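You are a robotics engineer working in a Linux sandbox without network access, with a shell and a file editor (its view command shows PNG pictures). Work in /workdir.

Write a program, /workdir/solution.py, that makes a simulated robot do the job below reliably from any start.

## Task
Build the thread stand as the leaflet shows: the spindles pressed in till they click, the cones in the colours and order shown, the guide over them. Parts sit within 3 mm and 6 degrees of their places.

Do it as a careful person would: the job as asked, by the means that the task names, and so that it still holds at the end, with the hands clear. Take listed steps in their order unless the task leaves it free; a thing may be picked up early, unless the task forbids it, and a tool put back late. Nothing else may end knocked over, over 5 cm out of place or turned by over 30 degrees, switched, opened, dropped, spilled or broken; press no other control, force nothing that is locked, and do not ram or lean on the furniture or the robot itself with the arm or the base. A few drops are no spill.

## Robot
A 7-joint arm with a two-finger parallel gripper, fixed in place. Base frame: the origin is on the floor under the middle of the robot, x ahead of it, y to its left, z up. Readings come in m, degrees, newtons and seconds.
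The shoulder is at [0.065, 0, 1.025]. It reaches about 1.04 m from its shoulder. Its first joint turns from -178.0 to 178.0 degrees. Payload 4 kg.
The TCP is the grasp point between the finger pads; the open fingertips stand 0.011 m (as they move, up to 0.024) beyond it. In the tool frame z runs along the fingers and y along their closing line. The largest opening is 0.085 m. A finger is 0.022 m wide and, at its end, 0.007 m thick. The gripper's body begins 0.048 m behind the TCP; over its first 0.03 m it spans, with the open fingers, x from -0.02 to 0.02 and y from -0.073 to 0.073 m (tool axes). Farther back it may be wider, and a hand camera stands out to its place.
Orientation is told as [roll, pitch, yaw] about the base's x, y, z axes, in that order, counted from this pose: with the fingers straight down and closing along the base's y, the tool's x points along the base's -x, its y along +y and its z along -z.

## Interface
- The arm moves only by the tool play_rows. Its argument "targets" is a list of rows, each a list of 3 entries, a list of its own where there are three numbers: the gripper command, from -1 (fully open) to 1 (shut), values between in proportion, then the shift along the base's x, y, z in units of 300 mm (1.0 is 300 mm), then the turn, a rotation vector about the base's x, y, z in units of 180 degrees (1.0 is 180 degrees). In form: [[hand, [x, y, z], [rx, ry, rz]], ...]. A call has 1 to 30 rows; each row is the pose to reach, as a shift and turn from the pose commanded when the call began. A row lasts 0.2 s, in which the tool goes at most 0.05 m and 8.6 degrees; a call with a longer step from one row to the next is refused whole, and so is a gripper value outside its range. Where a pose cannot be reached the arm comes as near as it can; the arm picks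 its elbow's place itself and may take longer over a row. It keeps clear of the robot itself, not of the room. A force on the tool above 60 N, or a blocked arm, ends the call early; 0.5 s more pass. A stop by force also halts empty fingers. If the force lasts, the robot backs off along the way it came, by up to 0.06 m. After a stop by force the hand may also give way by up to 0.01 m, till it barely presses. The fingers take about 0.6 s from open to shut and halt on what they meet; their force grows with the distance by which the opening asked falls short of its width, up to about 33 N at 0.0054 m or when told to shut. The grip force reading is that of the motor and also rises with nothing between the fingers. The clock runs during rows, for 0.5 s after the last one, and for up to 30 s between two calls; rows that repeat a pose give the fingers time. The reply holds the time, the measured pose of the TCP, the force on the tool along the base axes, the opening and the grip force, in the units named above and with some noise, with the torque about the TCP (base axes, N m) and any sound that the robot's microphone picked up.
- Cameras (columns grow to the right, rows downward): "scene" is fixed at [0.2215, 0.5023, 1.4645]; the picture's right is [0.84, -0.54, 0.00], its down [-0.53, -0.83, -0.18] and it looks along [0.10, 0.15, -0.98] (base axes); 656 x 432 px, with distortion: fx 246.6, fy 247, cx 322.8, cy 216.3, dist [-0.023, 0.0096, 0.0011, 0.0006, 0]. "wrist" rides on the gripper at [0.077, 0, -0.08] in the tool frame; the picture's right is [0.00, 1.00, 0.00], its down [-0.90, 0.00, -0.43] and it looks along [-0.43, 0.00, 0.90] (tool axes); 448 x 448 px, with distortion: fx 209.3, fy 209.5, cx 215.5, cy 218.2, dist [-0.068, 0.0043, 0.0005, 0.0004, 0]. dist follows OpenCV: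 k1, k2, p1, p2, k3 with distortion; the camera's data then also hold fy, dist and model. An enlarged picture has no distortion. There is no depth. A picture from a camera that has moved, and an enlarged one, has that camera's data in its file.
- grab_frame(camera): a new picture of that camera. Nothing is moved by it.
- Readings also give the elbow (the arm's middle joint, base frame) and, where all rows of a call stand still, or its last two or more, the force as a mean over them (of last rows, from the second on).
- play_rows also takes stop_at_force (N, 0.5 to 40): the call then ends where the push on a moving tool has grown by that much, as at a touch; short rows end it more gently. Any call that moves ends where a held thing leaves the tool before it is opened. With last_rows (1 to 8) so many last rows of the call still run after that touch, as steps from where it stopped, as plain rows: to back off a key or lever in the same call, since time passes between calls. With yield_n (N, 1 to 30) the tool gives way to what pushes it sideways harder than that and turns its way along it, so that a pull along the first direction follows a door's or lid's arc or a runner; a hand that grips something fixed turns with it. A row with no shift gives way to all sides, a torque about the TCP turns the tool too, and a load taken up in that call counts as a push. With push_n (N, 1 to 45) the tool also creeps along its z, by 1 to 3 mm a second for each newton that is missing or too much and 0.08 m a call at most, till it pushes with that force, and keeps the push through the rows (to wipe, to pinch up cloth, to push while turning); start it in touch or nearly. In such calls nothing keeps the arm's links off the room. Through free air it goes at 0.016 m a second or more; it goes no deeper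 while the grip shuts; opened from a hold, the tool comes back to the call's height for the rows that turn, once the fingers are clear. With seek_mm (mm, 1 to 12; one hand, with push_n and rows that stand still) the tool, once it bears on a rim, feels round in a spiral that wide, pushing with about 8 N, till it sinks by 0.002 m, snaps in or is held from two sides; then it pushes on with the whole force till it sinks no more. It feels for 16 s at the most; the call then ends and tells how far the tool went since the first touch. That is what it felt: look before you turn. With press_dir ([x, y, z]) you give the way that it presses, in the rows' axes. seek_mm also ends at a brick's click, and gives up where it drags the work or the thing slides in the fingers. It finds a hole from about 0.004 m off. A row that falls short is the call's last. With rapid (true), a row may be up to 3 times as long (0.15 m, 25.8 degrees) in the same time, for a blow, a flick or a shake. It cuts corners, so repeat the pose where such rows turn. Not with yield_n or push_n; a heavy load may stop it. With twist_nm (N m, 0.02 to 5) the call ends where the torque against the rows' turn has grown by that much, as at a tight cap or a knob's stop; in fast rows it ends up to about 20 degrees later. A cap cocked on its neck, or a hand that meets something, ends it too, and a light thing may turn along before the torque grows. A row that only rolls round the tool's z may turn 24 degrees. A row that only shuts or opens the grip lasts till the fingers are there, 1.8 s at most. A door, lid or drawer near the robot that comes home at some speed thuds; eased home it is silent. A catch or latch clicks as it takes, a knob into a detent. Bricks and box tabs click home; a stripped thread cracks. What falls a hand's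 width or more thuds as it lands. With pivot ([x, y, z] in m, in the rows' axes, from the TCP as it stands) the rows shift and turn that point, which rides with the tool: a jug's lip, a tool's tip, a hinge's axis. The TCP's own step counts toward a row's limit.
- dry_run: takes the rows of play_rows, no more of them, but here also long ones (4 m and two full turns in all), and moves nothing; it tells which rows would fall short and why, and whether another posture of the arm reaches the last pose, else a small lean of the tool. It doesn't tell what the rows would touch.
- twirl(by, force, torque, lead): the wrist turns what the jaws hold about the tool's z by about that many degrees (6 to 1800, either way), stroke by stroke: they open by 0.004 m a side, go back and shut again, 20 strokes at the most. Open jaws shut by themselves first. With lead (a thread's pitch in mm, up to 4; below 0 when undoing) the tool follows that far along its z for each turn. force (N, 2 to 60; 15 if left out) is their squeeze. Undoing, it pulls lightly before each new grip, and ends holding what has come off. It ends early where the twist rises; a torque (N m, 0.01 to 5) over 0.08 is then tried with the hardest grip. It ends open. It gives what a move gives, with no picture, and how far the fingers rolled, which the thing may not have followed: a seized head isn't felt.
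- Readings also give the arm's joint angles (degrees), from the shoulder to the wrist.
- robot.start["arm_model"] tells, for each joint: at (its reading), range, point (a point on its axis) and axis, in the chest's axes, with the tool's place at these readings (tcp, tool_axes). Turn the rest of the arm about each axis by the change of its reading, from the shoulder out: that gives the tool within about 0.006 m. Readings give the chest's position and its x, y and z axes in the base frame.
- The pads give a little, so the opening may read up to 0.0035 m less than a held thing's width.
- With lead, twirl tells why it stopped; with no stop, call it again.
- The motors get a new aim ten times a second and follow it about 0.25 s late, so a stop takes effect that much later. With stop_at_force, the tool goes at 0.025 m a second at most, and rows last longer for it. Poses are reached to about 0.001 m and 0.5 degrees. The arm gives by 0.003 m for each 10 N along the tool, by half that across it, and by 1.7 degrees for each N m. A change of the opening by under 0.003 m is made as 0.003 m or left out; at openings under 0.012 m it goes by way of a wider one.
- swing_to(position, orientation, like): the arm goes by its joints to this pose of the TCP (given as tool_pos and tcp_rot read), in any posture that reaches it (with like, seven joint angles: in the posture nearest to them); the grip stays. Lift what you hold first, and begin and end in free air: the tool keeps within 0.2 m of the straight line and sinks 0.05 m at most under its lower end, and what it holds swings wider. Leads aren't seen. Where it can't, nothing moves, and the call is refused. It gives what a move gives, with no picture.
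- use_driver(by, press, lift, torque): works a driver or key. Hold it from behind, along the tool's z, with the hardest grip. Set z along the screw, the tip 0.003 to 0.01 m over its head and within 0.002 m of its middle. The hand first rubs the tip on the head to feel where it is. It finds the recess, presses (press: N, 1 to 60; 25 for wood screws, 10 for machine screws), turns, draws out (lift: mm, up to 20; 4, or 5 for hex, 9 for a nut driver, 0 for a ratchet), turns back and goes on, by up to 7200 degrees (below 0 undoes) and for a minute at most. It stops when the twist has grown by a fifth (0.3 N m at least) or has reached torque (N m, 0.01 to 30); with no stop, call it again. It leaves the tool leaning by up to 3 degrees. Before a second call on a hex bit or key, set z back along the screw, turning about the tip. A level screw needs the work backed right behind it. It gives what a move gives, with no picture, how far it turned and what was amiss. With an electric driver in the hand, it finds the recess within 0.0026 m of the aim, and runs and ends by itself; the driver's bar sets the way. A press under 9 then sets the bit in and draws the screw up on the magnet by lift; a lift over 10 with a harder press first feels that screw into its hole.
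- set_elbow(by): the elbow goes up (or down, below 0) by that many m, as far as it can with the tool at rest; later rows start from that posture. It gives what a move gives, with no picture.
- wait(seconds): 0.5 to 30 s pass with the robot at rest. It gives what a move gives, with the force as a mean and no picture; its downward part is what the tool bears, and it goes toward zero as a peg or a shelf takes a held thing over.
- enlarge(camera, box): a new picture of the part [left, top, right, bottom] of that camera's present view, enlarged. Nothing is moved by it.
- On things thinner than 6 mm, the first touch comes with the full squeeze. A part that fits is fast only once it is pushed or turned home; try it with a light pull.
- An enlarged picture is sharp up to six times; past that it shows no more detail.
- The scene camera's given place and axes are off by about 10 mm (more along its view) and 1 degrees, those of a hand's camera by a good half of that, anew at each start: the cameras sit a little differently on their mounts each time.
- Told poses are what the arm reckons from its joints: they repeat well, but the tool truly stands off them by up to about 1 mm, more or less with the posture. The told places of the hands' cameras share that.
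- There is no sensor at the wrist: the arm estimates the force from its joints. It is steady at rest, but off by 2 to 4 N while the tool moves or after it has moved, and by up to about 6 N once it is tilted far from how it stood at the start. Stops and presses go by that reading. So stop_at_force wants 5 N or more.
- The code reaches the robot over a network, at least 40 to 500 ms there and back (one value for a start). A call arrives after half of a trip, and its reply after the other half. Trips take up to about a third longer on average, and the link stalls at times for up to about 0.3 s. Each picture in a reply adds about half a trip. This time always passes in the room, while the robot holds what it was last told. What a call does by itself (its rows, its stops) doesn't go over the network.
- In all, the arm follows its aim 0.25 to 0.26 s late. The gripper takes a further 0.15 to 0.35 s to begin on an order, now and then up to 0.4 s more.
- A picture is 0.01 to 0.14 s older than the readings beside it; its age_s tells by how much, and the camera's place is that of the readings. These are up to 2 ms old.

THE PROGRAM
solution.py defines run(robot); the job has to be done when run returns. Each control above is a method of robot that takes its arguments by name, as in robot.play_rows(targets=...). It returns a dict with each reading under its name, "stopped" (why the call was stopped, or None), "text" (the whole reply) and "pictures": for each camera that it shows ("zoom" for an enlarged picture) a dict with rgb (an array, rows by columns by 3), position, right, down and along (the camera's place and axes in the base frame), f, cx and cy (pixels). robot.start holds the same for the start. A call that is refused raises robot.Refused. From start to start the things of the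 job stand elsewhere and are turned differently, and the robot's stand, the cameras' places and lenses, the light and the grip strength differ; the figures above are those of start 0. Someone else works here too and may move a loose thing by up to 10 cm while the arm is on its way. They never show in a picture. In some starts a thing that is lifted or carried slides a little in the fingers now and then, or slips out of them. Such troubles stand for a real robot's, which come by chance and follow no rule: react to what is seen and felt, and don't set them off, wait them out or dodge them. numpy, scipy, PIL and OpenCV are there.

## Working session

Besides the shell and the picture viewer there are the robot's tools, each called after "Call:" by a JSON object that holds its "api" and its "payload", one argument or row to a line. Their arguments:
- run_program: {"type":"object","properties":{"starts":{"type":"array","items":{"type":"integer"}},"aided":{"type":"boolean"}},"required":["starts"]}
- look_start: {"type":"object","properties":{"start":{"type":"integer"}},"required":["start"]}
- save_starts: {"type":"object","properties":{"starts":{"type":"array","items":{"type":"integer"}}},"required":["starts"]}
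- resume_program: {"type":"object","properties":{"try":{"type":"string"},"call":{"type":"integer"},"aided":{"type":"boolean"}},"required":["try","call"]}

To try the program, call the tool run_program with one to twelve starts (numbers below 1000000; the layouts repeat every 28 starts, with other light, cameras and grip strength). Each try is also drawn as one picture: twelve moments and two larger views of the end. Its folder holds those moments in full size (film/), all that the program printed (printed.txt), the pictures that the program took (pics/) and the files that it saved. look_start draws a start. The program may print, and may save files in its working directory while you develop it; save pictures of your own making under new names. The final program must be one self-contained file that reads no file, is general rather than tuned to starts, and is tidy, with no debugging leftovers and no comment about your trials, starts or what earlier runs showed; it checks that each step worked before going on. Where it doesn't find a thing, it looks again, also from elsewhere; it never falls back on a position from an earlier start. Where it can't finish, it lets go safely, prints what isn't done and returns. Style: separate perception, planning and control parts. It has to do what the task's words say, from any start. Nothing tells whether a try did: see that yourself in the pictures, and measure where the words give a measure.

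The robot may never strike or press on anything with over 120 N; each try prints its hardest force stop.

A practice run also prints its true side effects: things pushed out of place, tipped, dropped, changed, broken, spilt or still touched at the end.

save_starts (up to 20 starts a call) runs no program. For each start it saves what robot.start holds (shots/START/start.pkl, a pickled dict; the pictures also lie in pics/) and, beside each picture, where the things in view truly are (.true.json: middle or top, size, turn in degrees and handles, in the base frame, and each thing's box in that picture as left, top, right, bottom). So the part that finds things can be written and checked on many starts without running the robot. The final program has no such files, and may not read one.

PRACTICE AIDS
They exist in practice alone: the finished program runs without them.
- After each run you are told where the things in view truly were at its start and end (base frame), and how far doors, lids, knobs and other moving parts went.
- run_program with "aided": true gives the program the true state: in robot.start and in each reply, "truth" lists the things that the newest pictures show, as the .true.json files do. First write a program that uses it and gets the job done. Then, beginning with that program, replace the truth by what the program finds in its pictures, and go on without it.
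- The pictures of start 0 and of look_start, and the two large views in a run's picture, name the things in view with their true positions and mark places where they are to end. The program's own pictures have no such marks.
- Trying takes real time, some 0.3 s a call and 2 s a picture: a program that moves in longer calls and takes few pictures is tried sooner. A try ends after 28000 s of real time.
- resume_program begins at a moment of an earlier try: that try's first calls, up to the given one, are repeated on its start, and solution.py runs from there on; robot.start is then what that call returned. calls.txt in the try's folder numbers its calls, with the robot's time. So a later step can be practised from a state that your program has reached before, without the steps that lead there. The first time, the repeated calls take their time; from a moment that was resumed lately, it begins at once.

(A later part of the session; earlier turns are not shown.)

```bash
cd /workdir && cat src/g_job.py
```

```text
from f_control import *  # LINK

# ======================================================================================================
# The job
# ======================================================================================================

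# Viewpoints in the table's frame: the point looked at and the camera's place (mm), and the hand's roll (degrees).
BASE_LOOK = ((0, -30, 0), (0, -70, 440), 0)
LEAFLET_LOOKS = [((30, 110, 90), (30, -190, 420), 0), ((60, 110, 50), (120, -150, 330), 0)]
SIDE_LOOKS = [((-250, -40, 20), (-290, -70, 360), 60), ((0, -70, 0), (150, -200, 240), 0),
              ((170, -50, 0), (260, -90, 300), -70)]
CORNER_LOOKS = [((280, -140, 0), (240, -150, 330), 0), ((290, 130, 0), (300, 20, 330), 0),
                ((-280, 130, 20), (-270, -10, 340), 0), ((-280, -140, 20), (-250, -170, 330), 0)]
STAND_LOOKS = [((0, -15, 120), (-110, -260, 380), 0), ((0, -15, 120), (150, -250, 380), 0)]


class Job:
    """Runs the steps of the leaflet, and starts a step afresh after each setback."""
    MOST_IDLE = 24          # steps in a row that bring no further part into its place
    MOST_MISSES = 3         # setbacks with a part in the hand, before it is put down and taken anew

    def __init__(self, robot):
        self.arm = Arm(robot)
        self.hand, self.eyes = Hand(self.arm), Eyes(robot, self.arm)
        self.world = self.planner = None
        self.held = None          # the load while a part is in the hand
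        self.gripped = None       # that part's pose in the tool's frame when it was gripped, or after a slide
        self.bound_for = None     # the seat that it is meant for
        self.misses = 0           # the setbacks since it was taken
        self.lost_at = None       # where a missing part was last known
        self.failed_takes = []

    # Getting about

    @property
    def load(self):
        return self.held or Load(max(self.arm.width, self.arm.opening))

    def try_going(self, tool):
        way = self.planner.route(self.arm.joints, self.arm.aim, tool, self.load)
        if way:
            self.arm.move(way[0])
        return bool(way)

    def go(self, tool):
        if not self.try_going(tool):
            raise Setback("there is no free way for the arm")

    def rise(self, height):
        """Goes straight up as far toward a height as the arm can."""
        arm = self.arm
        for share in (1, 0.6, 0.3):
            higher = shifted(arm.aim, UP * share * max(height - arm.aim[2, 3], 10 * MM))
            if arm.kinematics.follow(arm.joints, arm.kinematics.sweep([arm.aim, higher])) is not None:
                arm.move([higher])
                return

    def repose(self):
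        """Brings the empty hand high over the table and the arm into its best posture."""
        arm, (hub, joints) = self.arm, self.planner.hub()
        cramped, arm.held_up = arm.held_up or arm.kinematics.freedom(arm.joints).min() < 1, False
        if not (cramped and self.planner.is_aloft(arm.aim)) and not self.try_going(hub):
            self.rise(hub[2, 3])
            if not self.planner.is_aloft(arm.aim):
                raise Setback("the arm can't get clear of the work")
        if np.abs(arm.joints - joints).max() > 8 * DEG:
            arm.swing(hub, joints)

    def go_to_any(self, tools):
        """Goes to one of the first tool poses that it can reach, if need be from its best posture, and returns it."""
        for tool in tools[:6]:
            if self.try_going(tool):
                return tool
        self.repose()
        return next((tool for tool in tools[:30] if self.try_going(tool)), None)

    def looks(self, stations):
        """Views from those of the viewpoints that the arm can get to."""
        views, self.arm.opening = [], FULL_WIDTH
        for aim, eye, roll in stations:
            aim, eye = apply(self.world.table, np.array([aim, eye]) * MM)
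            if self.go_to_any(self.planner.viewpoints(aim, eye, roll * DEG, self.eyes.mount)) is not None:
                views.append(self.eyes.look())
        return views

    # Finding things

    def first_sight_of_base(self):
        """The base's rough pose; the arm is turned aside if it doesn't show."""
        start = self.arm.joints
        for aside in (0, -25, -50, 15):
            if aside:
                joints = start + np.eye(7)[0] * aside * DEG
                self.arm.swing(shifted(self.arm.kinematics.forward(joints)[0], UP * 100 * MM), joints)
            for look in (self.eyes.look_from_above, self.eyes.look):
                base = find_base(look())
                if base is not None:
                    return base
        raise Setback("the base is nowhere to be seen")

    def read_leaflet(self, views):
        """Finds the leaflet and returns the order of the cones in it; the views that it takes join the given ones."""
        world = self.world
        for station in LEAFLET_LOOKS:
            views += self.looks([station])
            world.leaflet = find_leaflet(views, world.base)
            if world.leaflet is not None:
                close = self.eyes.look_closely(on_leaflet(world.leaflet, rectangle((-30, 130), (10, 110), 0)))
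                order = read_cone_order(close, world.leaflet)
                if order:
                    return order
        raise Setback("the leaflet can't be read")

    def survey(self):
        """Finds the base, reads the leaflet, corrects the hand camera's mount and finds the parts."""
        base = self.first_sight_of_base()
        world = self.world = World(base, base)
        self.planner = Planner(self.arm.kinematics, world)
        self.repose()
        views = self.looks([BASE_LOOK])
        if not track_base(views, world, (15, 15, 15, 1, 1, 2)):
            raise Setback("the hand's camera doesn't see the base")
        world.table = world.base
        order = self.read_leaflet(views)
        views += self.looks(SIDE_LOOKS)
        base = calibrate(views, world.base)
        world.table = world.base = pose(base[:3, 3], axes_from(UP, base[:3, 0]))
        leaflet = find_leaflet(views, world.base)
        world.leaflet = world.leaflet if leaflet is None else leaflet
        self.eyes.camera.white = paper_white(views, world.leaflet)
        Search(views, world).find_missing()
        if world.missing():
            Search(views + self.looks(CORNER_LOOKS), world).find_missing()
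        world.seats = stand_seats(order)

    def forget(self, part):
        self.lost_at = part.middle
        self.world.parts.remove(part)
        for seat in self.world.seats:
            if seat.part is part:
                seat.part, seat.pressed = None, False

    def search(self):
        """Looks for missing parts, first round where one was lost, then all over the table."""
        world, rounds = self.world, [SIDE_LOOKS + [BASE_LOOK], CORNER_LOOKS]
        if self.lost_at is not None:
            spot = apply(inverse(world.table), self.lost_at) / MM * (1, 1, 0)
            rounds.insert(0, [(spot, spot + (x, -70, 330), roll) for x, roll in ((-90, 30), (90, -30))])
        views = []
        for stations in rounds:
            for view in self.looks(stations):
                views.append(view)
                for part in vanished(view, world):
                    self.forget(part)
            Search(views, world).find_missing()
            if not world.missing():
                break
        self.lost_at = None

    # Moving a part

    def plan(self, parts, seats):
        """The best transfer that the arm can carry out, from its present posture or from its best one."""
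        hub, best_joints = self.planner.hub()
        for way in self.planner.options(parts, seats):
            if any(np.abs(way.take - failed).max() < 0.02 for failed in self.failed_takes):
                continue
            if self.planner.rehearse(self.arm.joints, self.arm.aim, way):
                return way
            if self.planner.rehearse(best_joints, hub, way):
                self.repose()
                return way
        self.failed_takes = []
        self.forget(parts[0])
        raise Setback(f"there is no way to take the {seats[0].kind.name}")

    def approach(self, way):
        """Goes to a part, makes sure that it and its neighbours are still there, and returns the tool pose to take it."""
        part, expected = way.part, way.part.pose
        self.go(raised(way.take, -HOVER))
        views = self.eyes.look_at(part.kind, part.pose)
        gone = [] if relocate(views, self.world, part) else [part]
        gone += [other for other in vanished(views[0], self.world) if other is not part]
        for other in gone:
            self.forget(other)
        tool = part.pose @ inverse(expected) @ way.take
        if gone or np.linalg.norm((tool - way.take)[:3, 3]) > 7 * MM:
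            self.failed_takes.pop()
            raise Setback("a part isn't where it was")
        return tool

    def take(self, way):
        """Picks a part up, and sees how it lies in the hand before it leaves its place."""
        arm, part, load = self.arm, way.part, way.load
        arm.opening = opening = min(way.grip.width + way.opening, FULL_WIDTH)
        self.failed_takes.append(way.take)
        tool = self.approach(way)
        self.hand.grip(tool, way.grip.width)
        self.held, self.bound_for, self.misses = load, way.seat, 0
        expected = shifted(arm.pose @ load.held, -UP * self.hand.height_over(tool))
        views = self.eyes.look_at(part.kind, expected)
        load.held = self.gripped = locate_gripped(views, part.kind.shape, expected, self.world.bodies(part))
        part.pose = views[-1].tool @ load.held
        self.hand.lift(opening)
        self.failed_takes.pop()

    def places_for(self, part):
        """Sets of seats for the held part, the most wanted first; the last is where it came from."""
        if self.misses < self.MOST_MISSES:
            yield [self.bound_for]
            yield [seat for seat in self.world.next_seats() if seat.takes(part)]
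        yield self.planner.parkings(part)
        yield [self.planner.parking(part, part.pose)]

    def choose_seat(self):
        """Where to leave the held part, and the tool's pose there."""
        for seats in self.places_for(self.held.part):
            found = self.planner.delivery(self.arm.joints, self.arm.aim, self.held, seats)
            if found:
                return found
        raise Setback("there is no place to leave the part")

    def measure_load(self, views):
        """Sees how the part lies in the hand, and returns how far that is from what was thought."""
        load, shape = self.held, self.held.part.kind.shape
        held = locate_in_hand(views, shape, self.gripped)
        if held is None:
            raise Setback("the part doesn't show in the hand")
        for view in views:
            view.covers.append((shape, view.tool @ held))
        if shape.travel(self.gripped, held) > 3 * MM:
            self.gripped = held
        slide, load.held = shape.travel(load.held, held), held
        return slide

    def carry(self):
        """Brings the held part over its seat, and looks at it and at the base there."""
        load = self.held
        for _ in range(3):
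            self.bound_for, leave = self.choose_seat()
            self.go(shifted(leave, UP * (self.bound_for.entry + LIFT)))
            views = self.eyes.look_at(load.part.kind, self.arm.pose @ load.held)
            if self.measure_load(views) < 15 * MM:
                track_base(views[:1], self.world, (3, 3, 2, 0.1, 0.1, 1), load.part)
                return
        raise Setback("the part keeps sliding in the fingers")

    def sight(self, seat):
        """Measures the held part and the seat's mouth together, from two places."""
        world, load, shape = self.world, self.held, seat.kind.shape
        leave = self.planner.aligned(self.arm.aim, load, seat)
        end = shape.corners[np.linalg.norm(shape.corners, axis=1) < 115 * MM]
        mouth = world.mouth_of(seat) + heading(np.arange(4) * np.pi / 2) * 14 * MM
        views = []
        for tool in self.planner.sights(load, leave, seat, self.eyes.from_pose):
            self.go(tool)
            points = np.vstack([apply(self.arm.pose @ load.held, end), mouth])
            views.append(self.eyes.look_closely(points, seat.kind.detail * MM))
        views.append(self.eyes.look())
        self.measure_load(views)
        if not locate_mouth(views, world, seat, load.part) and not self.misses:
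            raise Setback(f"the seat of the {seat.name} doesn't show clearly")

    def deliver(self):
        """Puts the held part into its seat, or down on a free place, and checks that it is there."""
        self.carry()
        world, load, seat = self.world, self.held, self.bound_for
        for_good = seat in world.seats
        if for_good and seat.kind.fine:
            self.sight(seat)
        leave = self.planner.aligned(self.arm.aim, load, seat)
        self.go(shifted(leave, UP * (seat.entry + OVER)))
        if for_good:
            self.hand.insert(leave, seat, load.held[:3, 3], tries=1 + 6 * self.misses)
        else:
            self.hand.lower(leave, seat.entry, np.zeros(3))
        part, self.held = load.part, None
        part.pose = world.place_of(seat) if for_good else self.arm.pose @ load.held
        seat.part, seat.pressed = part, self.arm.clicked
        self.hand.let_go(load.width + OPEN_TO_LEAVE)
        if not (is_seated if for_good else relocate)([self.eyes.look()], world, part) and not seat.pressed:
            self.forget(part)
            raise Setback(f"the {seat.name} isn't where it was left")

    def press_home(self, seat):
        """Presses a part that stands in its seat, but hasn't clicked, with the fingertips."""
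        self.arm.opening, tools = 0, self.planner.pressings(seat.part)
        above = self.go_to_any(shifted(tools, UP * 2 * GAP))
        seat.pressed = above is not None and self.hand.press(shifted(above, -UP * 2 * GAP))
        if not seat.pressed:
            self.forget(seat.part)
            raise Setback(f"the {seat.name} can't be pressed home")

    # The whole

    def take_stock(self):
        """After a setback: gives things time to come to rest, and notes whether the part has left the hand."""
        if self.arm.held_up:
            self.lost_at = self.arm.pose[:3, 3]
        if self.held is None:
            return
        self.misses += 1
        self.arm.wait(1)
        if not self.arm.holds:
            if self.arm.held_width is not None:
                self.held.part.pose = self.arm.pose @ self.held.held
                self.forget(self.held.part)
            self.held = self.arm.held_width = None

    def inspect(self):
        """Looks at the finished stand, and empties the seats whose parts aren't seen in them."""
        views = self.looks(STAND_LOOKS)
        for seat in self.world.seats:
            if seat.kind in (CONES, MASTS, GUIDES) and not is_seated(views, self.world, seat.part):
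                self.forget(seat.part)
                raise Setback(f"the {seat.name} isn't in its seat")

    def advance(self):
        """Does the next thing that is due. Returns whether there is more to do."""
        world = self.world
        if world is None or not world.seats:
            self.survey()
        elif self.held is not None:
            self.deliver()
        elif self.arm.held_up:
            self.repose()
        elif self.lost_at is not None:
            self.search()
        elif unpressed := [seat for seat in world.seats if seat.part is not None and not seat.done]:
            self.press_home(unpressed[0])
        elif seats := world.next_seats():
            parts = [part for part in world.loose() if any(seat.takes(part) for seat in seats)]
            if not parts:
                self.search()
                raise Setback(f"no {seats[0].name} is at hand")
            self.take(self.plan(parts, seats))
        else:
            self.inspect()
            return False
        return True

    def build(self):
        """Goes on until the stand is built, or until it no longer makes any progress."""
        idle = best = 0
        while idle < self.MOST_IDLE:
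            try:
                if not self.advance():
                    return
            except Setback as setback:
                print(f"Setback: {setback}")
                self.take_stock()
            placed = sum(seat.done for seat in self.world.seats) if self.world else 0
            idle, best = (0, placed) if placed > best else (idle + 1, best)

    def put_down(self):
        """Leaves the held part on a free place, or else on whatever is under it."""
        self.misses = self.MOST_MISSES
        try:
            self.deliver()
        except Setback:
            if self.arm.holds:
                self.arm.feel(self.arm.aim, -UP, creep(self.hand.height_over(self.world.table)), Hand.TOUCH)
                self.hand.let_go(self.arm.width + OPEN_TO_LEAVE)
            self.held = self.arm.held_width = None

    def withdraw(self):
        """Empties the hand and takes it clear of the work."""
        try:
            if self.held is not None:
                self.put_down()
            if self.planner is not None:
                self.repose()
        except Setback as setback:
            print(f"The hand isn't clear: {setback}")

    def report(self):
        if self.world is None or not self.world.seats:
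            return "Nothing is built, as the kit and its leaflet couldn't be made out."
        undone = [seat.name for seat in self.world.seats if not seat.done]
        return f"Not in place: {', '.join(undone)}." if undone else "The thread stand is built."


def run(robot):
    job = Job(robot)
    job.build()
    job.withdraw()
    print(job.report())
```

```bash
cd /workdir && cat src/c_vision.py
```

```text
from b_kit import *  # LINK

# ======================================================================================================
# Perception
# ======================================================================================================


@dataclass
class Camera:
    """A camera: the correction (in its own frame) of the pose that is told for it, and the logs of white paper in it."""
    mount: np.ndarray = field(default_factory=lambda: np.eye(4))
    white: np.ndarray = None


class View:
    """One picture and what it takes to relate its pixels to the room."""

    def __init__(self, picture, camera):
        left, _, right = np.linalg.svd(np.column_stack([picture["right"], picture["down"], picture["along"]]))
        self.told = pose(picture["position"], left @ right)
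        self.camera = camera
        self.tool, self.covers = None, []    # for the hand's camera: the tool's pose, and what moves with it
        self.focal = np.array([picture["f"], picture.get("fy", picture["f"])], float)
        self.centre = np.array([picture["cx"], picture["cy"]], float) - 0.5
        self.distortion = np.array(picture.get("dist", np.zeros(5)), float)
        self.rgb = np.asarray(picture["rgb"], np.float32)
        self.size = np.array(self.rgb.shape[1::-1])
        self.tone = cv2.GaussianBlur(255 * (self.rgb / 255) ** 0.75, (0, 0), 0.7)
        self.edge_maps = {}

    @property
    def pose(self):
        return self.told @ self.camera.mount

    @property
    def eye(self):
        return self.pose[:3, 3]

    def carried(self, tool, hand=None):
        """This view as if the tool that bears the camera had stood at another pose."""
        other = copy.copy(self)
        other.told, other.tool = tool @ inverse(self.tool) @ self.told, tool
        other.covers = [(hand or self.covers[0][0], tool)]
        return other

    def project(self, points):
        """Pixels of points; those beside or behind the camera fall far outside the picture."""
        local = (points - self.eye) @ self.pose[:3, :3]
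        x, y = np.moveaxis(np.clip(local[..., :2] / np.maximum(local[..., 2:], 1e-6), -1.9, 1.9), -1, 0)
        k1, k2, p1, p2, k3 = self.distortion
        r2 = x * x + y * y
        gain = 1 + np.minimum(r2, 3) * (k1 + np.minimum(r2, 3) * (k2 + r2 * k3))
        bent = [x * gain + 2 * p1 * x * y + p2 * (r2 + 2 * x * x), y * gain + p1 * (r2 + 2 * y * y) + 2 * p2 * x * y]
        return np.stack(bent, axis=-1) * self.focal + self.centre

    def on_level(self, pixels, height):
        """The points at a height that show at these pixels."""
        matrix = np.array([[self.focal[0], 0, self.centre[0]], [0, self.focal[1], self.centre[1]], [0, 0, 1]])
        flat = cv2.undistortPoints(np.asarray(pixels, float).reshape(-1, 1, 2), matrix, self.distortion)[:, 0]
        rays = np.c_[flat, np.ones(len(flat))] @ self.pose[:3, :3].T
        return self.eye + rays * (height - self.eye[2]) / np.minimum(rays[:, 2:], -1e-3)

    def frames(self, pixels, border=2):
        return ((pixels >= border) & (pixels <= self.size - 1 - border)).all(-1)

    def pixel_size(self, point):
        return np.linalg.norm(point - self.eye) / self.focal[0]

    def shows(self, points, covers=()):
        """Which points lie in the picture, clear of the hand and of the given (shape, pose) pairs."""
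        shown = self.frames(self.project(points))
        for shape, frame in [*self.covers, *covers]:
            rays, to_middle = points - self.eye, apply(frame, shape.middle) - self.eye
            nearest = np.clip(rays @ to_middle / (rays ** 2).sum(-1), 0, 1)[..., None] * rays
            doubtful = shown & (np.linalg.norm(nearest - to_middle, axis=-1) < shape.radius)
            if doubtful.any():
                back = inverse(frame)
                shown[doubtful] = ~shape.hides(apply(back, self.eye), apply(back, points[doubtful]), 0.4 * MM)
        return shown

    def sample(self, image, pixels):
        """Values of an image-sized array at pixels, which may be stacked in any way."""
        x, y = np.moveaxis(np.clip(np.rint(pixels), 0, self.size - 1).astype(int), -1, 0)
        return image[y, x]

    @cached_property
    def grain(self):
        """Per pixel, the way across the edge there as a complex number of twice its angle, near 0 in flat places."""
        slope = cv2.Sobel(self.tone, cv2.CV_32F, 1, 0) / 8 + 1j * cv2.Sobel(self.tone, cv2.CV_32F, 0, 1) / 8
        doubled, power = (slope ** 2).sum(-1), (np.abs(slope) ** 2).sum(-1)
        real, imaginary, power = (cv2.GaussianBlur(a, (0, 0), 0.8) for a in (doubled.real, doubled.imag, power))
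        return (real + 1j * imaginary) / (power + 12)

    @cached_property
    def logs(self):
        return np.log(cv2.GaussianBlur(self.rgb, (0, 0), 0.8) + 6)

    def edge_near(self, pixels, across, slack):
        """How clearly an edge with the given way across it passes within `slack` pixels, from 0 to 1."""
        slack = int(min(slack, 16))
        if slack not in self.edge_maps:
            disc = cv2.getStructuringElement(cv2.MORPH_ELLIPSE, (2 * slack + 1, 2 * slack + 1))
            fits = [(self.grain * np.exp(-1j * k * np.pi / 6)).real.astype(np.float32) for k in range(12)]
            self.edge_maps[slack] = np.stack([cv2.dilate(np.maximum(fit, 0) ** 3, disc) for fit in fits])
        x, y = np.moveaxis(np.clip(np.rint(pixels), 0, self.size - 1).astype(int), -1, 0)
        way = np.rint(np.arctan2(across[..., 1], across[..., 0]) * 12 / np.pi).astype(int) % 12
        return self.edge_maps[slack][way, y, x] * self.frames(pixels)


class Outline:
    """The edge points of a shape at a pose that a view shows, with their pixels and the ways across them."""

    def __init__(self, view, shape, frame, covers=()):
        eye = apply(inverse(frame), view.eye)
        local, ways = shape.edges(eye)
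        facing = ~shape.hides(eye, local.reshape(-1, 3), -0.4 * MM).reshape(local.shape[:2])
        shown = facing.copy()
        shown[facing] = view.shows(apply(frame, local[facing]), covers)
        gaps = np.linalg.norm(np.diff(view.project(apply(frame, local)), axis=1), axis=-1).mean(1)
        stride = np.ceil(np.maximum(shown.sum(1) / 18, 2 / (gaps + 1e-6))).astype(int)[:, None]
        kept = shown & (np.cumsum(shown, axis=1) % stride == stride // 2)
        self.view, self.share, self.local = view, shown.sum() / max(facing.sum(), 1), local[kept]
        points = apply(frame, self.local)
        self.pixels = view.project(points)
        self.along = unit(view.project(points + ways[kept] @ frame[:3, :3].T * 1e-4) - self.pixels)
        self.across = self.along[:, ::-1] * (1, -1)
        self.pixel_size = view.pixel_size(apply(frame, shape.middle))
        self.offsets = self.strengths = None

    def seek(self, reach):
        """Notes for each point the strongest edges of the picture that run its way within reach (m)."""
        span = int(np.clip(reach / self.pixel_size, 2, 40))
        steps = np.arange(-span - 1, span + 1.1, 0.5)
        strip = (self.pixels[:, None, None] + self.across[:, None, None] * steps[:, None, None]
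                 + self.along[:, None, None] * np.array([-1.2, 0, 1.2])[:, None]).astype(np.float32)
        strip = strip.reshape(len(strip), -1, 2)
        tones = cv2.remap(self.view.tone, strip, None, cv2.INTER_LINEAR, borderMode=cv2.BORDER_REPLICATE)
        tones = tones.reshape(len(strip), len(steps), 3, 3)
        rise = np.linalg.norm((tones[:, 2:] - tones[:, :-2]).mean(2), axis=-1)
        drift = np.linalg.norm(tones[:, 1:-1, 2] - tones[:, 1:-1, 0], axis=-1) / 2.4
        before, here, after = rise[:, :-2], rise[:, 1:-1], rise[:, 2:]
        peaks = np.where((here >= before) & (here > after) & (here > 2.5 + 1.5 * drift[:, 1:-1]), here, 0)
        places = steps[2:-2] + 0.25 * np.clip((before - after) / np.minimum(before - 2 * here + after, -1e-6), -2, 2)
        best = np.argsort(-peaks, axis=1)[:, :4]
        self.offsets, self.strengths = np.take_along_axis(places, best, 1), np.take_along_axis(peaks, best, 1)

    def misfit(self, frame, tolerance):
        """Per point: its place, its distance from the likeliest edge (pixels), that distance's gradient, a weight."""
        points = apply(frame, self.local)
        moved = self.view.project(points[None] + np.vstack([np.zeros(3), np.eye(3) * 1e-5])[:, None])
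        across = ((moved - self.pixels) * self.across).sum(-1)
        errors = across[0][:, None] - self.offsets
        scale = max(tolerance / self.pixel_size, 0.45)
        weights = np.sqrt(self.strengths / (self.strengths + 25)) / (1 + (errors / scale) ** 2) ** 2
        pick = np.arange(len(points)), weights.argmax(1)
        noise = np.hypot(0.5 * scale, 0.15 * MM / self.pixel_size)
        return points, errors[pick], (across[1:] - across[0]).T / 1e-5, weights[pick] / (2 * noise) ** 2

    def support(self):
        """Per point, how well the picture bears it out, from -1 (an edge runs across it) to 1."""
        way = self.across[:, 0] + 1j * self.across[:, 1]
        return (self.view.sample(self.view.grain, self.pixels) * np.conj(way) ** 2).real


def outlines(views, shape, frame, covers=(), reach=None):
    found = [Outline(view, shape, frame, covers) for view in views]
    found = [outline for outline in found if len(outline.local) >= 5]
    if reach:
        for outline in found:
            outline.seek(reach)
    return found


def support(views, shape, frame, covers=()):
    """How well the views bear out a shape at a pose (0 if they don't show it), and the most of it that one shows."""
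    seen = outlines(views, shape, frame, covers)
    if not seen:
        return 0.0, 0.0
    return np.concatenate([outline.support() for outline in seen]).mean(), max(outline.share for outline in seen)


class Guess:
    """Where a thing is expected: a pose, and how far off it may be.

    spread: three shifts (mm) and three turns (degrees) in the frame `about`; a point stands for level axes there.
    """

    def __init__(self, frame, spread, about):
        self.frame = frame
        self.spread = np.array(spread, float) * np.repeat([MM, DEG], 3)
        self.about = about if np.ndim(about) == 2 else pose(about)

    def at(self, steps):
        return self.about @ nudge(steps) @ inverse(self.about) @ self.frame

    def play(self, shape):
        """About how far the shape's points may be from where they are expected."""
        arm = np.linalg.norm(apply(self.frame, shape.middle) - self.about[:3, 3]) + 0.6 * shape.radius
        return np.hypot(self.spread[:3].max(), arm * self.spread[3:].max())


def scan(views, shape, guess, covers, count=4):
    """A few distinct steps from the guess at which the shape's edges lie near edges of the views."""
    seen = outlines(views, shape, guess.frame, covers)
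    random = np.random.default_rng(0)
    steps = random.normal(size=(1500, 6))
    play = guess.play(shape)
    for slack in 0.4 / 2 ** np.arange(max(3, np.log2(play / (3 * MM)))):
        frames, scores = guess.at(steps * guess.spread), -0.002 * (steps ** 2).sum(1)
        for outline in seen:
            some = slice(None, None, len(outline.local) * len(seen) // 120 + 1)
            pixels = outline.view.project(apply(frames, outline.local[some]))
            near = outline.view.edge_near(pixels, outline.across[some], slack * play / outline.pixel_size)
            scores += near.mean(1) / len(seen)
        best = distinct(steps[np.argsort(-scores)[:300]], 2 * slack, 24, guess, shape, play)
        steps = np.vstack([best, np.repeat(best, 30, axis=0) + random.normal(size=(30 * len(best), 6)) * slack])
    return best[:count] * guess.spread


def distinct(steps, share, count, guess, shape, play):
    """The first steps, in units of the guess's spread, that put the shape at places apart from each other."""
    ends = apply(guess.at(steps * guess.spread), [shape.low, shape.high])
    kept, left = [], np.ones(len(steps), bool)
    while left.any() and len(kept) < count:
        kept.append(left.argmax())
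        left &= np.linalg.norm(ends - ends[kept[-1]], axis=-1).max(1) > share * play
    return steps[kept]


def refine(views, shape, guess, covers, step, reach):
    """The step from the guess, near the given one, at which the shape's edges best match the views."""
    stiffness, axes = np.diag(1 / guess.spread ** 2), guess.about[:3, :3]
    while reach > 0.4 * MM:
        seen = outlines(views, shape, guess.at(step), covers, reach)
        for tolerance in reach * np.array([0.6, 0.4, 0.3, 0.2]):
            matrix, pull, frame = stiffness.copy(), stiffness @ step, guess.at(step)
            for outline in seen:
                points, errors, gradients, weights = outline.misfit(frame, tolerance)
                rows = np.c_[gradients @ axes, np.cross(points - apply(guess.about, step[:3]), gradients) @ axes]
                matrix += rows.T @ (rows * weights[:, None])
                pull += rows.T @ (errors * weights)
            step = step - np.linalg.solve(matrix, pull)
        reach /= 2.2
    return step


def locate(views, shape, guess, covers=(), starts=()):
    """The pose near the guess that the views bear out best, and how well they do. starts: more steps to try."""
    reach = np.clip(0.4 * guess.play(shape), 1.2 * MM, 4 * MM)
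    found = []
    for step in [np.zeros(6), *starts, *scan(views, shape, guess, covers)]:
        step = refine(views, shape, guess, covers, step, reach)
        borne = support(views, shape, guess.at(step), covers)[0]
        found.append((borne - 0.004 * ((step / guess.spread) ** 2).sum(), borne, guess.at(step)))
    _, borne, frame = max(found, key=lambda entry: entry[0])
    return frame, borne


def calibrate(views, base, covers=()):
    """Corrects the mount of the views' camera together with the base's pose, which is returned."""
    camera = views[0].camera
    stiffness = np.diag(1 / np.r_[[8 * MM] * 3, [1 * DEG] * 3, [50 * MM] * 3, 0.05 * DEG, 0.05 * DEG, 5 * DEG] ** 2)
    apart = [locate([view], BASE, Guess(base, (8, 8, 8, 0.7, 0.7, 1), base), covers)[0] for view in views]
    for tolerances in ((30, 15, 8, 4, 2, 1), (1.5, 1, 0.6, 0.4), (0.6, 0.4, 0.3, 0.2)):
        seen = [outline for view, frame in zip(views, apart) for outline in outlines([view], BASE, frame, covers, 2 * MM)]
        for tolerance in tolerances:
            matrix = stiffness.copy()
            pull = stiffness @ np.r_[step_of(camera.mount), np.zeros(3), np.cross(UP, base[:3, 2])]
            for outline in seen:
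                points, errors, gradients, weights = outline.misfit(base, tolerance * MM)
                eye, axes = outline.view.eye, outline.view.pose[:3, :3]
                rows = np.c_[-gradients @ axes, -np.cross(points - eye, gradients) @ axes,
                             gradients, np.cross(points - base[:3, 3], gradients)]
                matrix += rows.T @ (rows * weights[:, None])
                pull += rows.T @ (errors * weights)
            step = -np.linalg.solve(matrix, pull)
            camera.mount = camera.mount @ nudge(step[:6])
            base = pose(base[:3, 3] + step[6:9], turn(step[9:]) @ base[:3, :3])
        apart = [base] * len(views)
    return base


def reconcile(tools, cameras):
    """From tool poses as read and camera poses as told with them: the camera's pose in the tool's frame, and the
    steady shift and turn (base axes) that the readings lack."""
    mount = inverse(tools[0]) @ cameras[0]
    expected = tools @ mount
    gaps = np.stack([(cameras - expected)[:, :3, 3], turn_between(expected, cameras)], axis=-1).reshape(-1, 2)
    rows = np.concatenate([tools[:, :3, :3], np.broadcast_to(np.eye(3), tools[:, :3, :3].shape)], axis=2).reshape(-1, 6)
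    own, offset = np.linalg.solve(rows.T @ rows + 0.02 * np.eye(6), rows.T @ gaps).reshape(2, 3, 2).swapaxes(1, 2)
    return pose(mount[:3, 3] + own[0], turn(own[1]) @ mount[:3, :3]), offset
```

```bash
cd /workdir && cat src/d_search.py
```

```text
from c_vision import *  # LINK


def find_base(view):
    """The base's pose from one picture, by its colour, its size and its edges; None if it doesn't show."""
    logs = np.log(cv2.GaussianBlur(view.rgb, (0, 0), 1) + 8)
    red, green, blue = np.moveaxis(logs - np.median(logs - logs.mean(-1, keepdims=True), axis=(0, 1)), -1, 0)
    found = []
    for least in (0.12, 0.25):
        teal = (np.minimum(green, blue) - red > least) & (np.abs(blue - green) < 0.22)
        teal = cv2.morphologyEx(teal.astype(np.uint8), cv2.MORPH_OPEN, np.ones((3, 3)))
        blobs = sorted(cv2.findContours(teal, cv2.RETR_EXTERNAL, cv2.CHAIN_APPROX_NONE)[0], key=cv2.contourArea)
        for blob in blobs[-4:]:
            rim = view.on_level(blob[:, 0], view.eye[2] - 1) - view.eye
            middle, sides, angle = cv2.minAreaRect(rim[:, :2].astype(np.float32))
            if not 2.1 * min(sides) < max(sides) < 3.5 * min(sides):
                continue
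            top = view.eye + np.r_[middle, -1] * 2 * BASE_PLATE.half[0] / max(sides)
            for yaw in angle + 90 * (sides[1] > sides[0]) + np.array([0, 180]):
                frame = pose(top - UP * BASE_TOP * MM, turn(UP * yaw * DEG))
                found.append(locate([view], BASE, Guess(frame, (6, 6, 15, 1, 1, 2), frame)))
    frame, borne = max(found, key=lambda entry: entry[1], default=(None, 0))
    return pose(frame[:3, 3], axes_from(UP, frame[:3, 0])) if borne > 0.55 else None


# Colours against white paper: the logs of red over green, of blue over green and of the brightness.
PALETTE = [("wood", 0.17, -0.35, -0.4), ("wood", 0.25, -0.42, -0.9), ("table", -0.15, -0.07, -0.4),
           ("table", -0.17, -0.09, -0.9), ("teal", -0.36, 0.07, -0.35), ("black", 0.02, 0.0, -1.35),
           ("white", 0.02, -0.03, -0.15), ("red", 0.8, -0.1, -1.1), ("yellow", 0.2, -0.8, -0.7),
           ("green", -0.42, -0.36, -1.2), ("blue", -0.24, 0.38, -1.2)]


def colour_names(logs):
    """The palette's nearest name for each colour, given as logs of its share of white."""
    weights = np.array([1, 1, 0.27], np.float32)
    seen = np.stack([logs[..., 0] - logs[..., 1], logs[..., 2] - logs[..., 1], logs.mean(-1)], axis=-1) * weights
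    misses = [((seen - np.float32(colour) * weights) ** 2).sum(-1) for _, *colour in PALETTE]
    return np.array([name for name, *_ in PALETTE])[np.argmin(misses, axis=0)]


def find_leaflet(views, base):
    """The pose of the leaflet that stands behind the base; None if it doesn't show."""
    expected = base @ pose(np.array([30, 100, -4]) * MM)
    frame, borne = locate(views, LEAFLET, Guess(expected, (50, 25, 0.5, 0.1, 0.1, 4), expected))
    return frame if borne > 0.6 else None


def on_leaflet(leaflet, spots):
    return apply(leaflet @ LEAFLET_FACE, np.asarray(spots) * MM)


def paper_white(views, leaflet):
    """The logs of the colour of the leaflet's bare paper."""
    points = on_leaflet(leaflet, [(x, y, 0) for x in range(-200, 201, 10) for y in range(10, 291, 10)])
    logs = np.vstack([view.sample(view.logs, view.project(points[view.shows(points)])) for view in views])
    return np.median(logs[logs.mean(1) > np.median(logs.mean(1))], axis=0)


def read_cone_order(view, leaflet):
    """The cones' colours from left to right in the leaflet's picture of the stand; None if they aren't clear."""
    white = paper_white([view], leaflet)
    patches = np.array(PICTURED_CONES)[:, None] + [(x, y, 0) for x in range(-3, 4) for y in range(-6, 7, 2)]
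    readings = []
    for offset in itertools.product(range(-6, 7, 2), (-4, 0, 4), (0,)):
        points = on_leaflet(leaflet, patches + offset)
        if view.shows(points).all():
            names = colour_names(view.sample(view.logs, view.project(points)) - white)
            shares = np.array([(names == colour).mean(1) for colour in CONE_COLOURS])
            readings.append((shares.max(0).min(), [CONE_COLOURS[i] for i in shares.argmax(0)]))
    clear, order = max(readings, default=(0, []))
    return order if clear > 0.7 and len(set(order)) == len(HOLES) else None


@lru_cache(maxsize=None)
def rest_pattern(kind, tilt):
    """A part lying on the origin at a tilt: its pose, points inside it (the first near its middle), points beside it."""
    shape, axes = kind.shape, turn(EX * tilt * DEG)
    frame = pose(np.r_[-(axes @ shape.middle)[:2], -(shape.corners @ axes[2]).min()], axes)
    cloud = np.random.default_rng(0).uniform(shape.low - 14 * MM, shape.high + 14 * MM, (30000, 3))
    depth = shape.distance(cloud)
    inside = apply(frame, cloud[depth < -1.5 * MM][:200])
    anchor = inside[np.linalg.norm(inside - inside.mean(0), axis=1).argmin()]
    beside = apply(frame, cloud[(6 * MM < depth) & (depth < 14 * MM)][:400])
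    back = inverse(frame)
    beside = beside[~shape.hides(apply(back, UP * 10), apply(back, beside - UP * 0.3), 5 * MM)]
    centred = -anchor * (1, 1, 0)
    return shifted(frame, centred), np.vstack([anchor, inside[:19]]) + centred, beside[:14] + centred


def settled(kind, frame):
    """A measured pose, made upright or flat where it is nearly so."""
    middle, axes = apply(frame, kind.shape.middle), frame[:3, :3]
    faces = np.array([axes[:, 0], -axes[:, 0], axes[:, 1], -axes[:, 1]])
    top = faces[faces[:, 2].argmax()]
    if angle_between(axes[:, 2], UP) < 4 * DEG:
        axes = axes_from(UP, axes[:, 0])
    elif kind.turns == 0:
        axes = axes_from(axes[:, 2], np.cross(UP, axes[:, 2]))
    elif kind.turns == 4 and angle_between(top, UP) < 12 * DEG:
        axes = turn(axes[:, 2] * (np.cross(top, UP) @ axes[:, 2])) @ axes
    return pose(middle - axes @ kind.shape.middle, axes)


class Search:
    """Finds parts that rest on the table, by their colours and then by their edges in a few views."""
    PITCH = 6 * MM

    def __init__(self, views, world):
        self.views, self.world = views, world
        self.names = [colour_names(view.logs - view.camera.white) for view in views]
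        xs, ys = np.meshgrid(*(np.arange(low, high, self.PITCH) for low, high in TABLE.corners[[0, -1], :2].T))
        self.grid = apply(world.table, np.stack([xs, ys, 0 * xs], axis=-1))
        self.grid[..., 2] = world.floor(self.grid) + 3 * MM

    def telling_pixels(self, view, colour):
        """Where a view shows the table, and nothing that is known and could be taken for a part of this colour."""
        columns, rows = np.meshgrid(*(np.arange(3, size, 6) for size in view.size))
        points = view.on_level(np.stack([columns, rows], axis=-1), self.world.table[2, 3] + 2 * MM)
        shown = view.shows(points, self.world.things() + [(BASE, self.world.base)] * (colour == "teal"))
        if colour in ("white", "black", "steel"):
            shown &= TABLE.distance(apply(inverse(self.world.table), points - UP * 20 * MM)) < 0
        shown = cv2.erode(shown.reshape(rows.shape).astype(np.uint8), np.ones((2, 2)))
        return cv2.resize(shown, tuple(view.size), interpolation=cv2.INTER_NEAREST)

    def tints(self, colour):
        """For each view, how much its pixels look like the colour, and which of them count."""
        return [(cv2.GaussianBlur(np.float32(names == colour.replace("steel", "white")), (0, 0), 1),
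                 self.telling_pixels(view, colour)) for view, names in zip(self.views, self.names)]

    def share(self, tints, points):
        """How much the views show a colour at sets of points (along the last axis but one)."""
        total, count = 0, 0.25 * points.shape[-2]
        for view, (tint, telling) in zip(self.views, tints):
            pixels = view.project(points)
            shown = view.sample(telling, pixels) * view.frames(pixels)
            total, count = total + (view.sample(tint, pixels) * shown).sum(-1), count + shown.sum(-1)
        return total / count

    def likely_poses(self, kind, tints, tilt):
        """Poses at one tilt, apart from each other, that the colours speak for, with their scores, the best first."""
        frame, inside, beside = rest_pattern(kind, tilt)
        here = self.share(tints, (self.grid + inside[0])[..., None, :]).ravel()
        count = 60 if kind.turns else 1 if tilt % 180 == 0 else 8 if tilt < 45 else 36
        spots = self.grid.reshape(-1, 3)[np.argsort(-here)[:min(12000 // count, (here > 0.2).sum())]]
        frames = pose(spots[:, None], turn(np.arange(count)[:, None] * UP * 2 * np.pi / count)).reshape(-1, 4, 4)
        scores = self.share(tints, apply(frames, inside)) - 0.6 * self.share(tints, apply(frames, beside))
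        frames, scores = frames[scores > 0.15] @ frame, scores[scores > 0.15]
        ends = apply(frames, kind.shape.middle + np.outer([-1, 1], UP * kind.shape.middle[2]))
        while scores.max(initial=0) > 0:
            best = scores.argmax()
            yield scores[best], frames[best]
            scores = scores * (np.linalg.norm(ends - ends[best], axis=-1).max(1) > 28 * MM)

    def edge_score(self, shape, frame):
        seen = outlines(self.views, shape, frame, [(LEAFLET, self.world.leaflet)])
        near = [line.view.edge_near(line.pixels, line.across, 3 * MM / line.pixel_size) for line in seen]
        return np.concatenate(near).mean() if near else 0

    def is_free(self, kind, frame):
        return clearance(kind.shape.balls, frame, self.world.things()) > -6 * MM

    def guesses(self, kind, colour, count):
        """Where to look closer for so many parts of a kind and colour, each with its colour score."""
        tints = self.tints(colour)
        likely = [(score + self.edge_score(kind.shape, frame) + 0.1 * (tilt == kind.rests[0]), score, frame)
                  for tilt in kind.rests
                  for score, frame in itertools.islice(self.likely_poses(kind, tints, tilt), 4 + 2 * count)]
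        for _, score, frame in sorted(likely, key=lambda entry: -entry[0])[:2 + 3 * count]:
            yield score, Guess(frame, (5, 5, 6, 6, 6, 5), apply(frame, kind.shape.middle))

    def accept(self, kind, colour, guesses):
        """Adds to the world the best of the guesses that the views bear out, as long as such parts are missing."""
        found = [(score, *locate(self.views, kind.shape, guess, self.world.bodies()))
                 for score, guess in guesses if self.is_free(kind, guess.frame)]
        for _, frame, borne in sorted(found, key=lambda entry: -0.3 * entry[0] - entry[2]):
            shown = support(self.views, kind.shape, frame, self.world.things())[1]
            if (kind, colour) in self.world.missing() and borne > 0.45 and shown > 0.5 and self.is_free(kind, frame):
                self.world.parts.append(Part(kind, colour, settled(kind, frame)))

    def find_in_seats(self):
        """Finds missing parts that sit in their seats."""
        for seat in self.world.next_seats():
            part = Part(seat.kind, seat.colour, self.world.place_of(seat))
            if (seat.kind, seat.colour) in self.world.missing() and is_seated(self.views, self.world, part):
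                self.world.parts.append(part)
                seat.part = part

    def find_missing(self):
        self.find_in_seats()
        if (SPINDLES, "steel") in self.world.missing():
            racked = self.world.base @ pose(np.array(RACK_HOLES) * MM)
            self.accept(SPINDLES, "steel", [(1, Guess(frame, (1, 1, 1, 1, 1, 0.1), frame)) for frame in racked])
        for (kind, colour), count in Counter(self.world.missing()).items():
            self.accept(kind, colour, self.guesses(kind, colour, count))


def relocate(views, world, part):
    """Corrects the pose of a part at rest. Returns whether the views show it there or close by."""
    for spread in ((2.5, 2.5, 2, 2, 2, 3), (10, 10, 5, 8, 8, 10)):
        frame, borne = locate(views, part.kind.shape, Guess(part.pose, spread, part.middle), world.bodies(part))
        if borne > 0.5:
            frame = settled(part.kind, frame)
            part.pose = frame if part.kind.turns else pose(frame[:3, 3], axes_from(frame[:3, 2], part.pose[:3, 0]))
            return True
    return False


def vanished(view, world):
    """The loose parts that a view should show well and doesn't."""
    gone = []
    for part in world.loose():
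        shape, covers = part.kind.shape, world.bodies(part)
        if view.pixel_size(part.middle) < 1.6 * MM and support([view], shape, part.pose, covers)[1] > 0.6:
            if locate([view], shape, Guess(part.pose, (3, 3, 2, 1, 1, 2), part.middle), covers)[1] < 0.3:
                gone.append(part)
    return gone


def is_seated(views, world, part):
    """Whether the views show a part at the pose that it is given, to within the play of what bears it."""
    sway = 2 + 12 * (part.pose - world.base)[2, 3]
    guess = Guess(part.pose, (sway, sway, 2, 2, 2, 2), part.pose)
    frame, borne = locate(views, part.kind.shape, guess, world.bodies(part))
    off = step_of(inverse(part.pose) @ frame)
    if borne < 0.4 or np.hypot(*off[:2]) > 2.2 * sway * MM or abs(off[2]) > 4 * MM or np.linalg.norm(off[3:]) > 7 * DEG:
        return False
    if part.kind is MASTS:
        part.pose = frame
    return True


def between_pads(tool):
    """Level axes at the TCP, with y along the fingers' closing line."""
    return pose(tool[:3, 3], axes_from(UP, np.cross(tool[:3, 1], UP)))


def locate_gripped(views, shape, expected, covers):
    """The pose in the tool's frame of a part that has been gripped and still rests at its expected height."""
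    tool = views[-1].tool
    frame, borne = locate(views, shape, Guess(expected, (1.5, 0.7, 0.3, 1, 2, 1), between_pads(tool)), covers)
    return inverse(tool) @ (frame if borne > 0.45 else expected)


def locate_in_hand(views, shape, held):
    """The pose in the tool's frame of a carried part that was held at the given one; None if it doesn't show.

    The hand's camera can hardly tell a shift along its line of sight, so the part counts as having slid straight
    down or swung about the pads, unless the views clearly speak for something else.
    """
    tool = views[-1].tool
    views, expected, pads = [view.carried(tool) for view in views], tool @ held, between_pads(tool)
    slides = np.outer(np.arange(-2.5, -18, -2.5), np.r_[UP, 0, 0, 0]) * MM
    frame, borne = locate(views, shape, Guess(expected, (0.25, 0.4, 7, 0.7, 2, 0.7), pads), starts=slides)
    if borne < 0.6:
        swung = locate(views, shape, Guess(expected, (6, 2, 10, 3, 20, 3), pads))
        frame, borne = swung if swung[1] > borne + 0.1 else (frame, borne)
    return inverse(tool) @ frame if borne > 0.45 else None


def track_base(views, world, spread, without=None):
    """Corrects the pose of the base and of what it carries. Returns whether the views show it."""
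    frame, borne = locate(views, BASE, Guess(world.base, spread, world.base), world.things(without))
    if borne > 0.45:
        world.move_base(frame)
    return borne > 0.45


def locate_mouth(views, world, seat, held_part):
    """Corrects the pose of whatever bears a seat, from close views of its mouth. Returns whether they show it."""
    if seat.carrier is None:
        return track_base(views, world, (1.5, 1.5, 1.5, 0.05, 0.05, 0.2), held_part)
    carrier = seat.carrier.part
    lean = 1.5 if carrier.kind is MASTS else 0.4
    guess = Guess(carrier.pose, (1.5, 1.5, 1.5, lean, lean, 2), carrier.pose)
    frame, borne = locate(views, carrier.kind.shape, guess, world.bodies(held_part, carrier))
    if borne > 0.4:
        carrier.pose = frame
    return borne > 0.4
```

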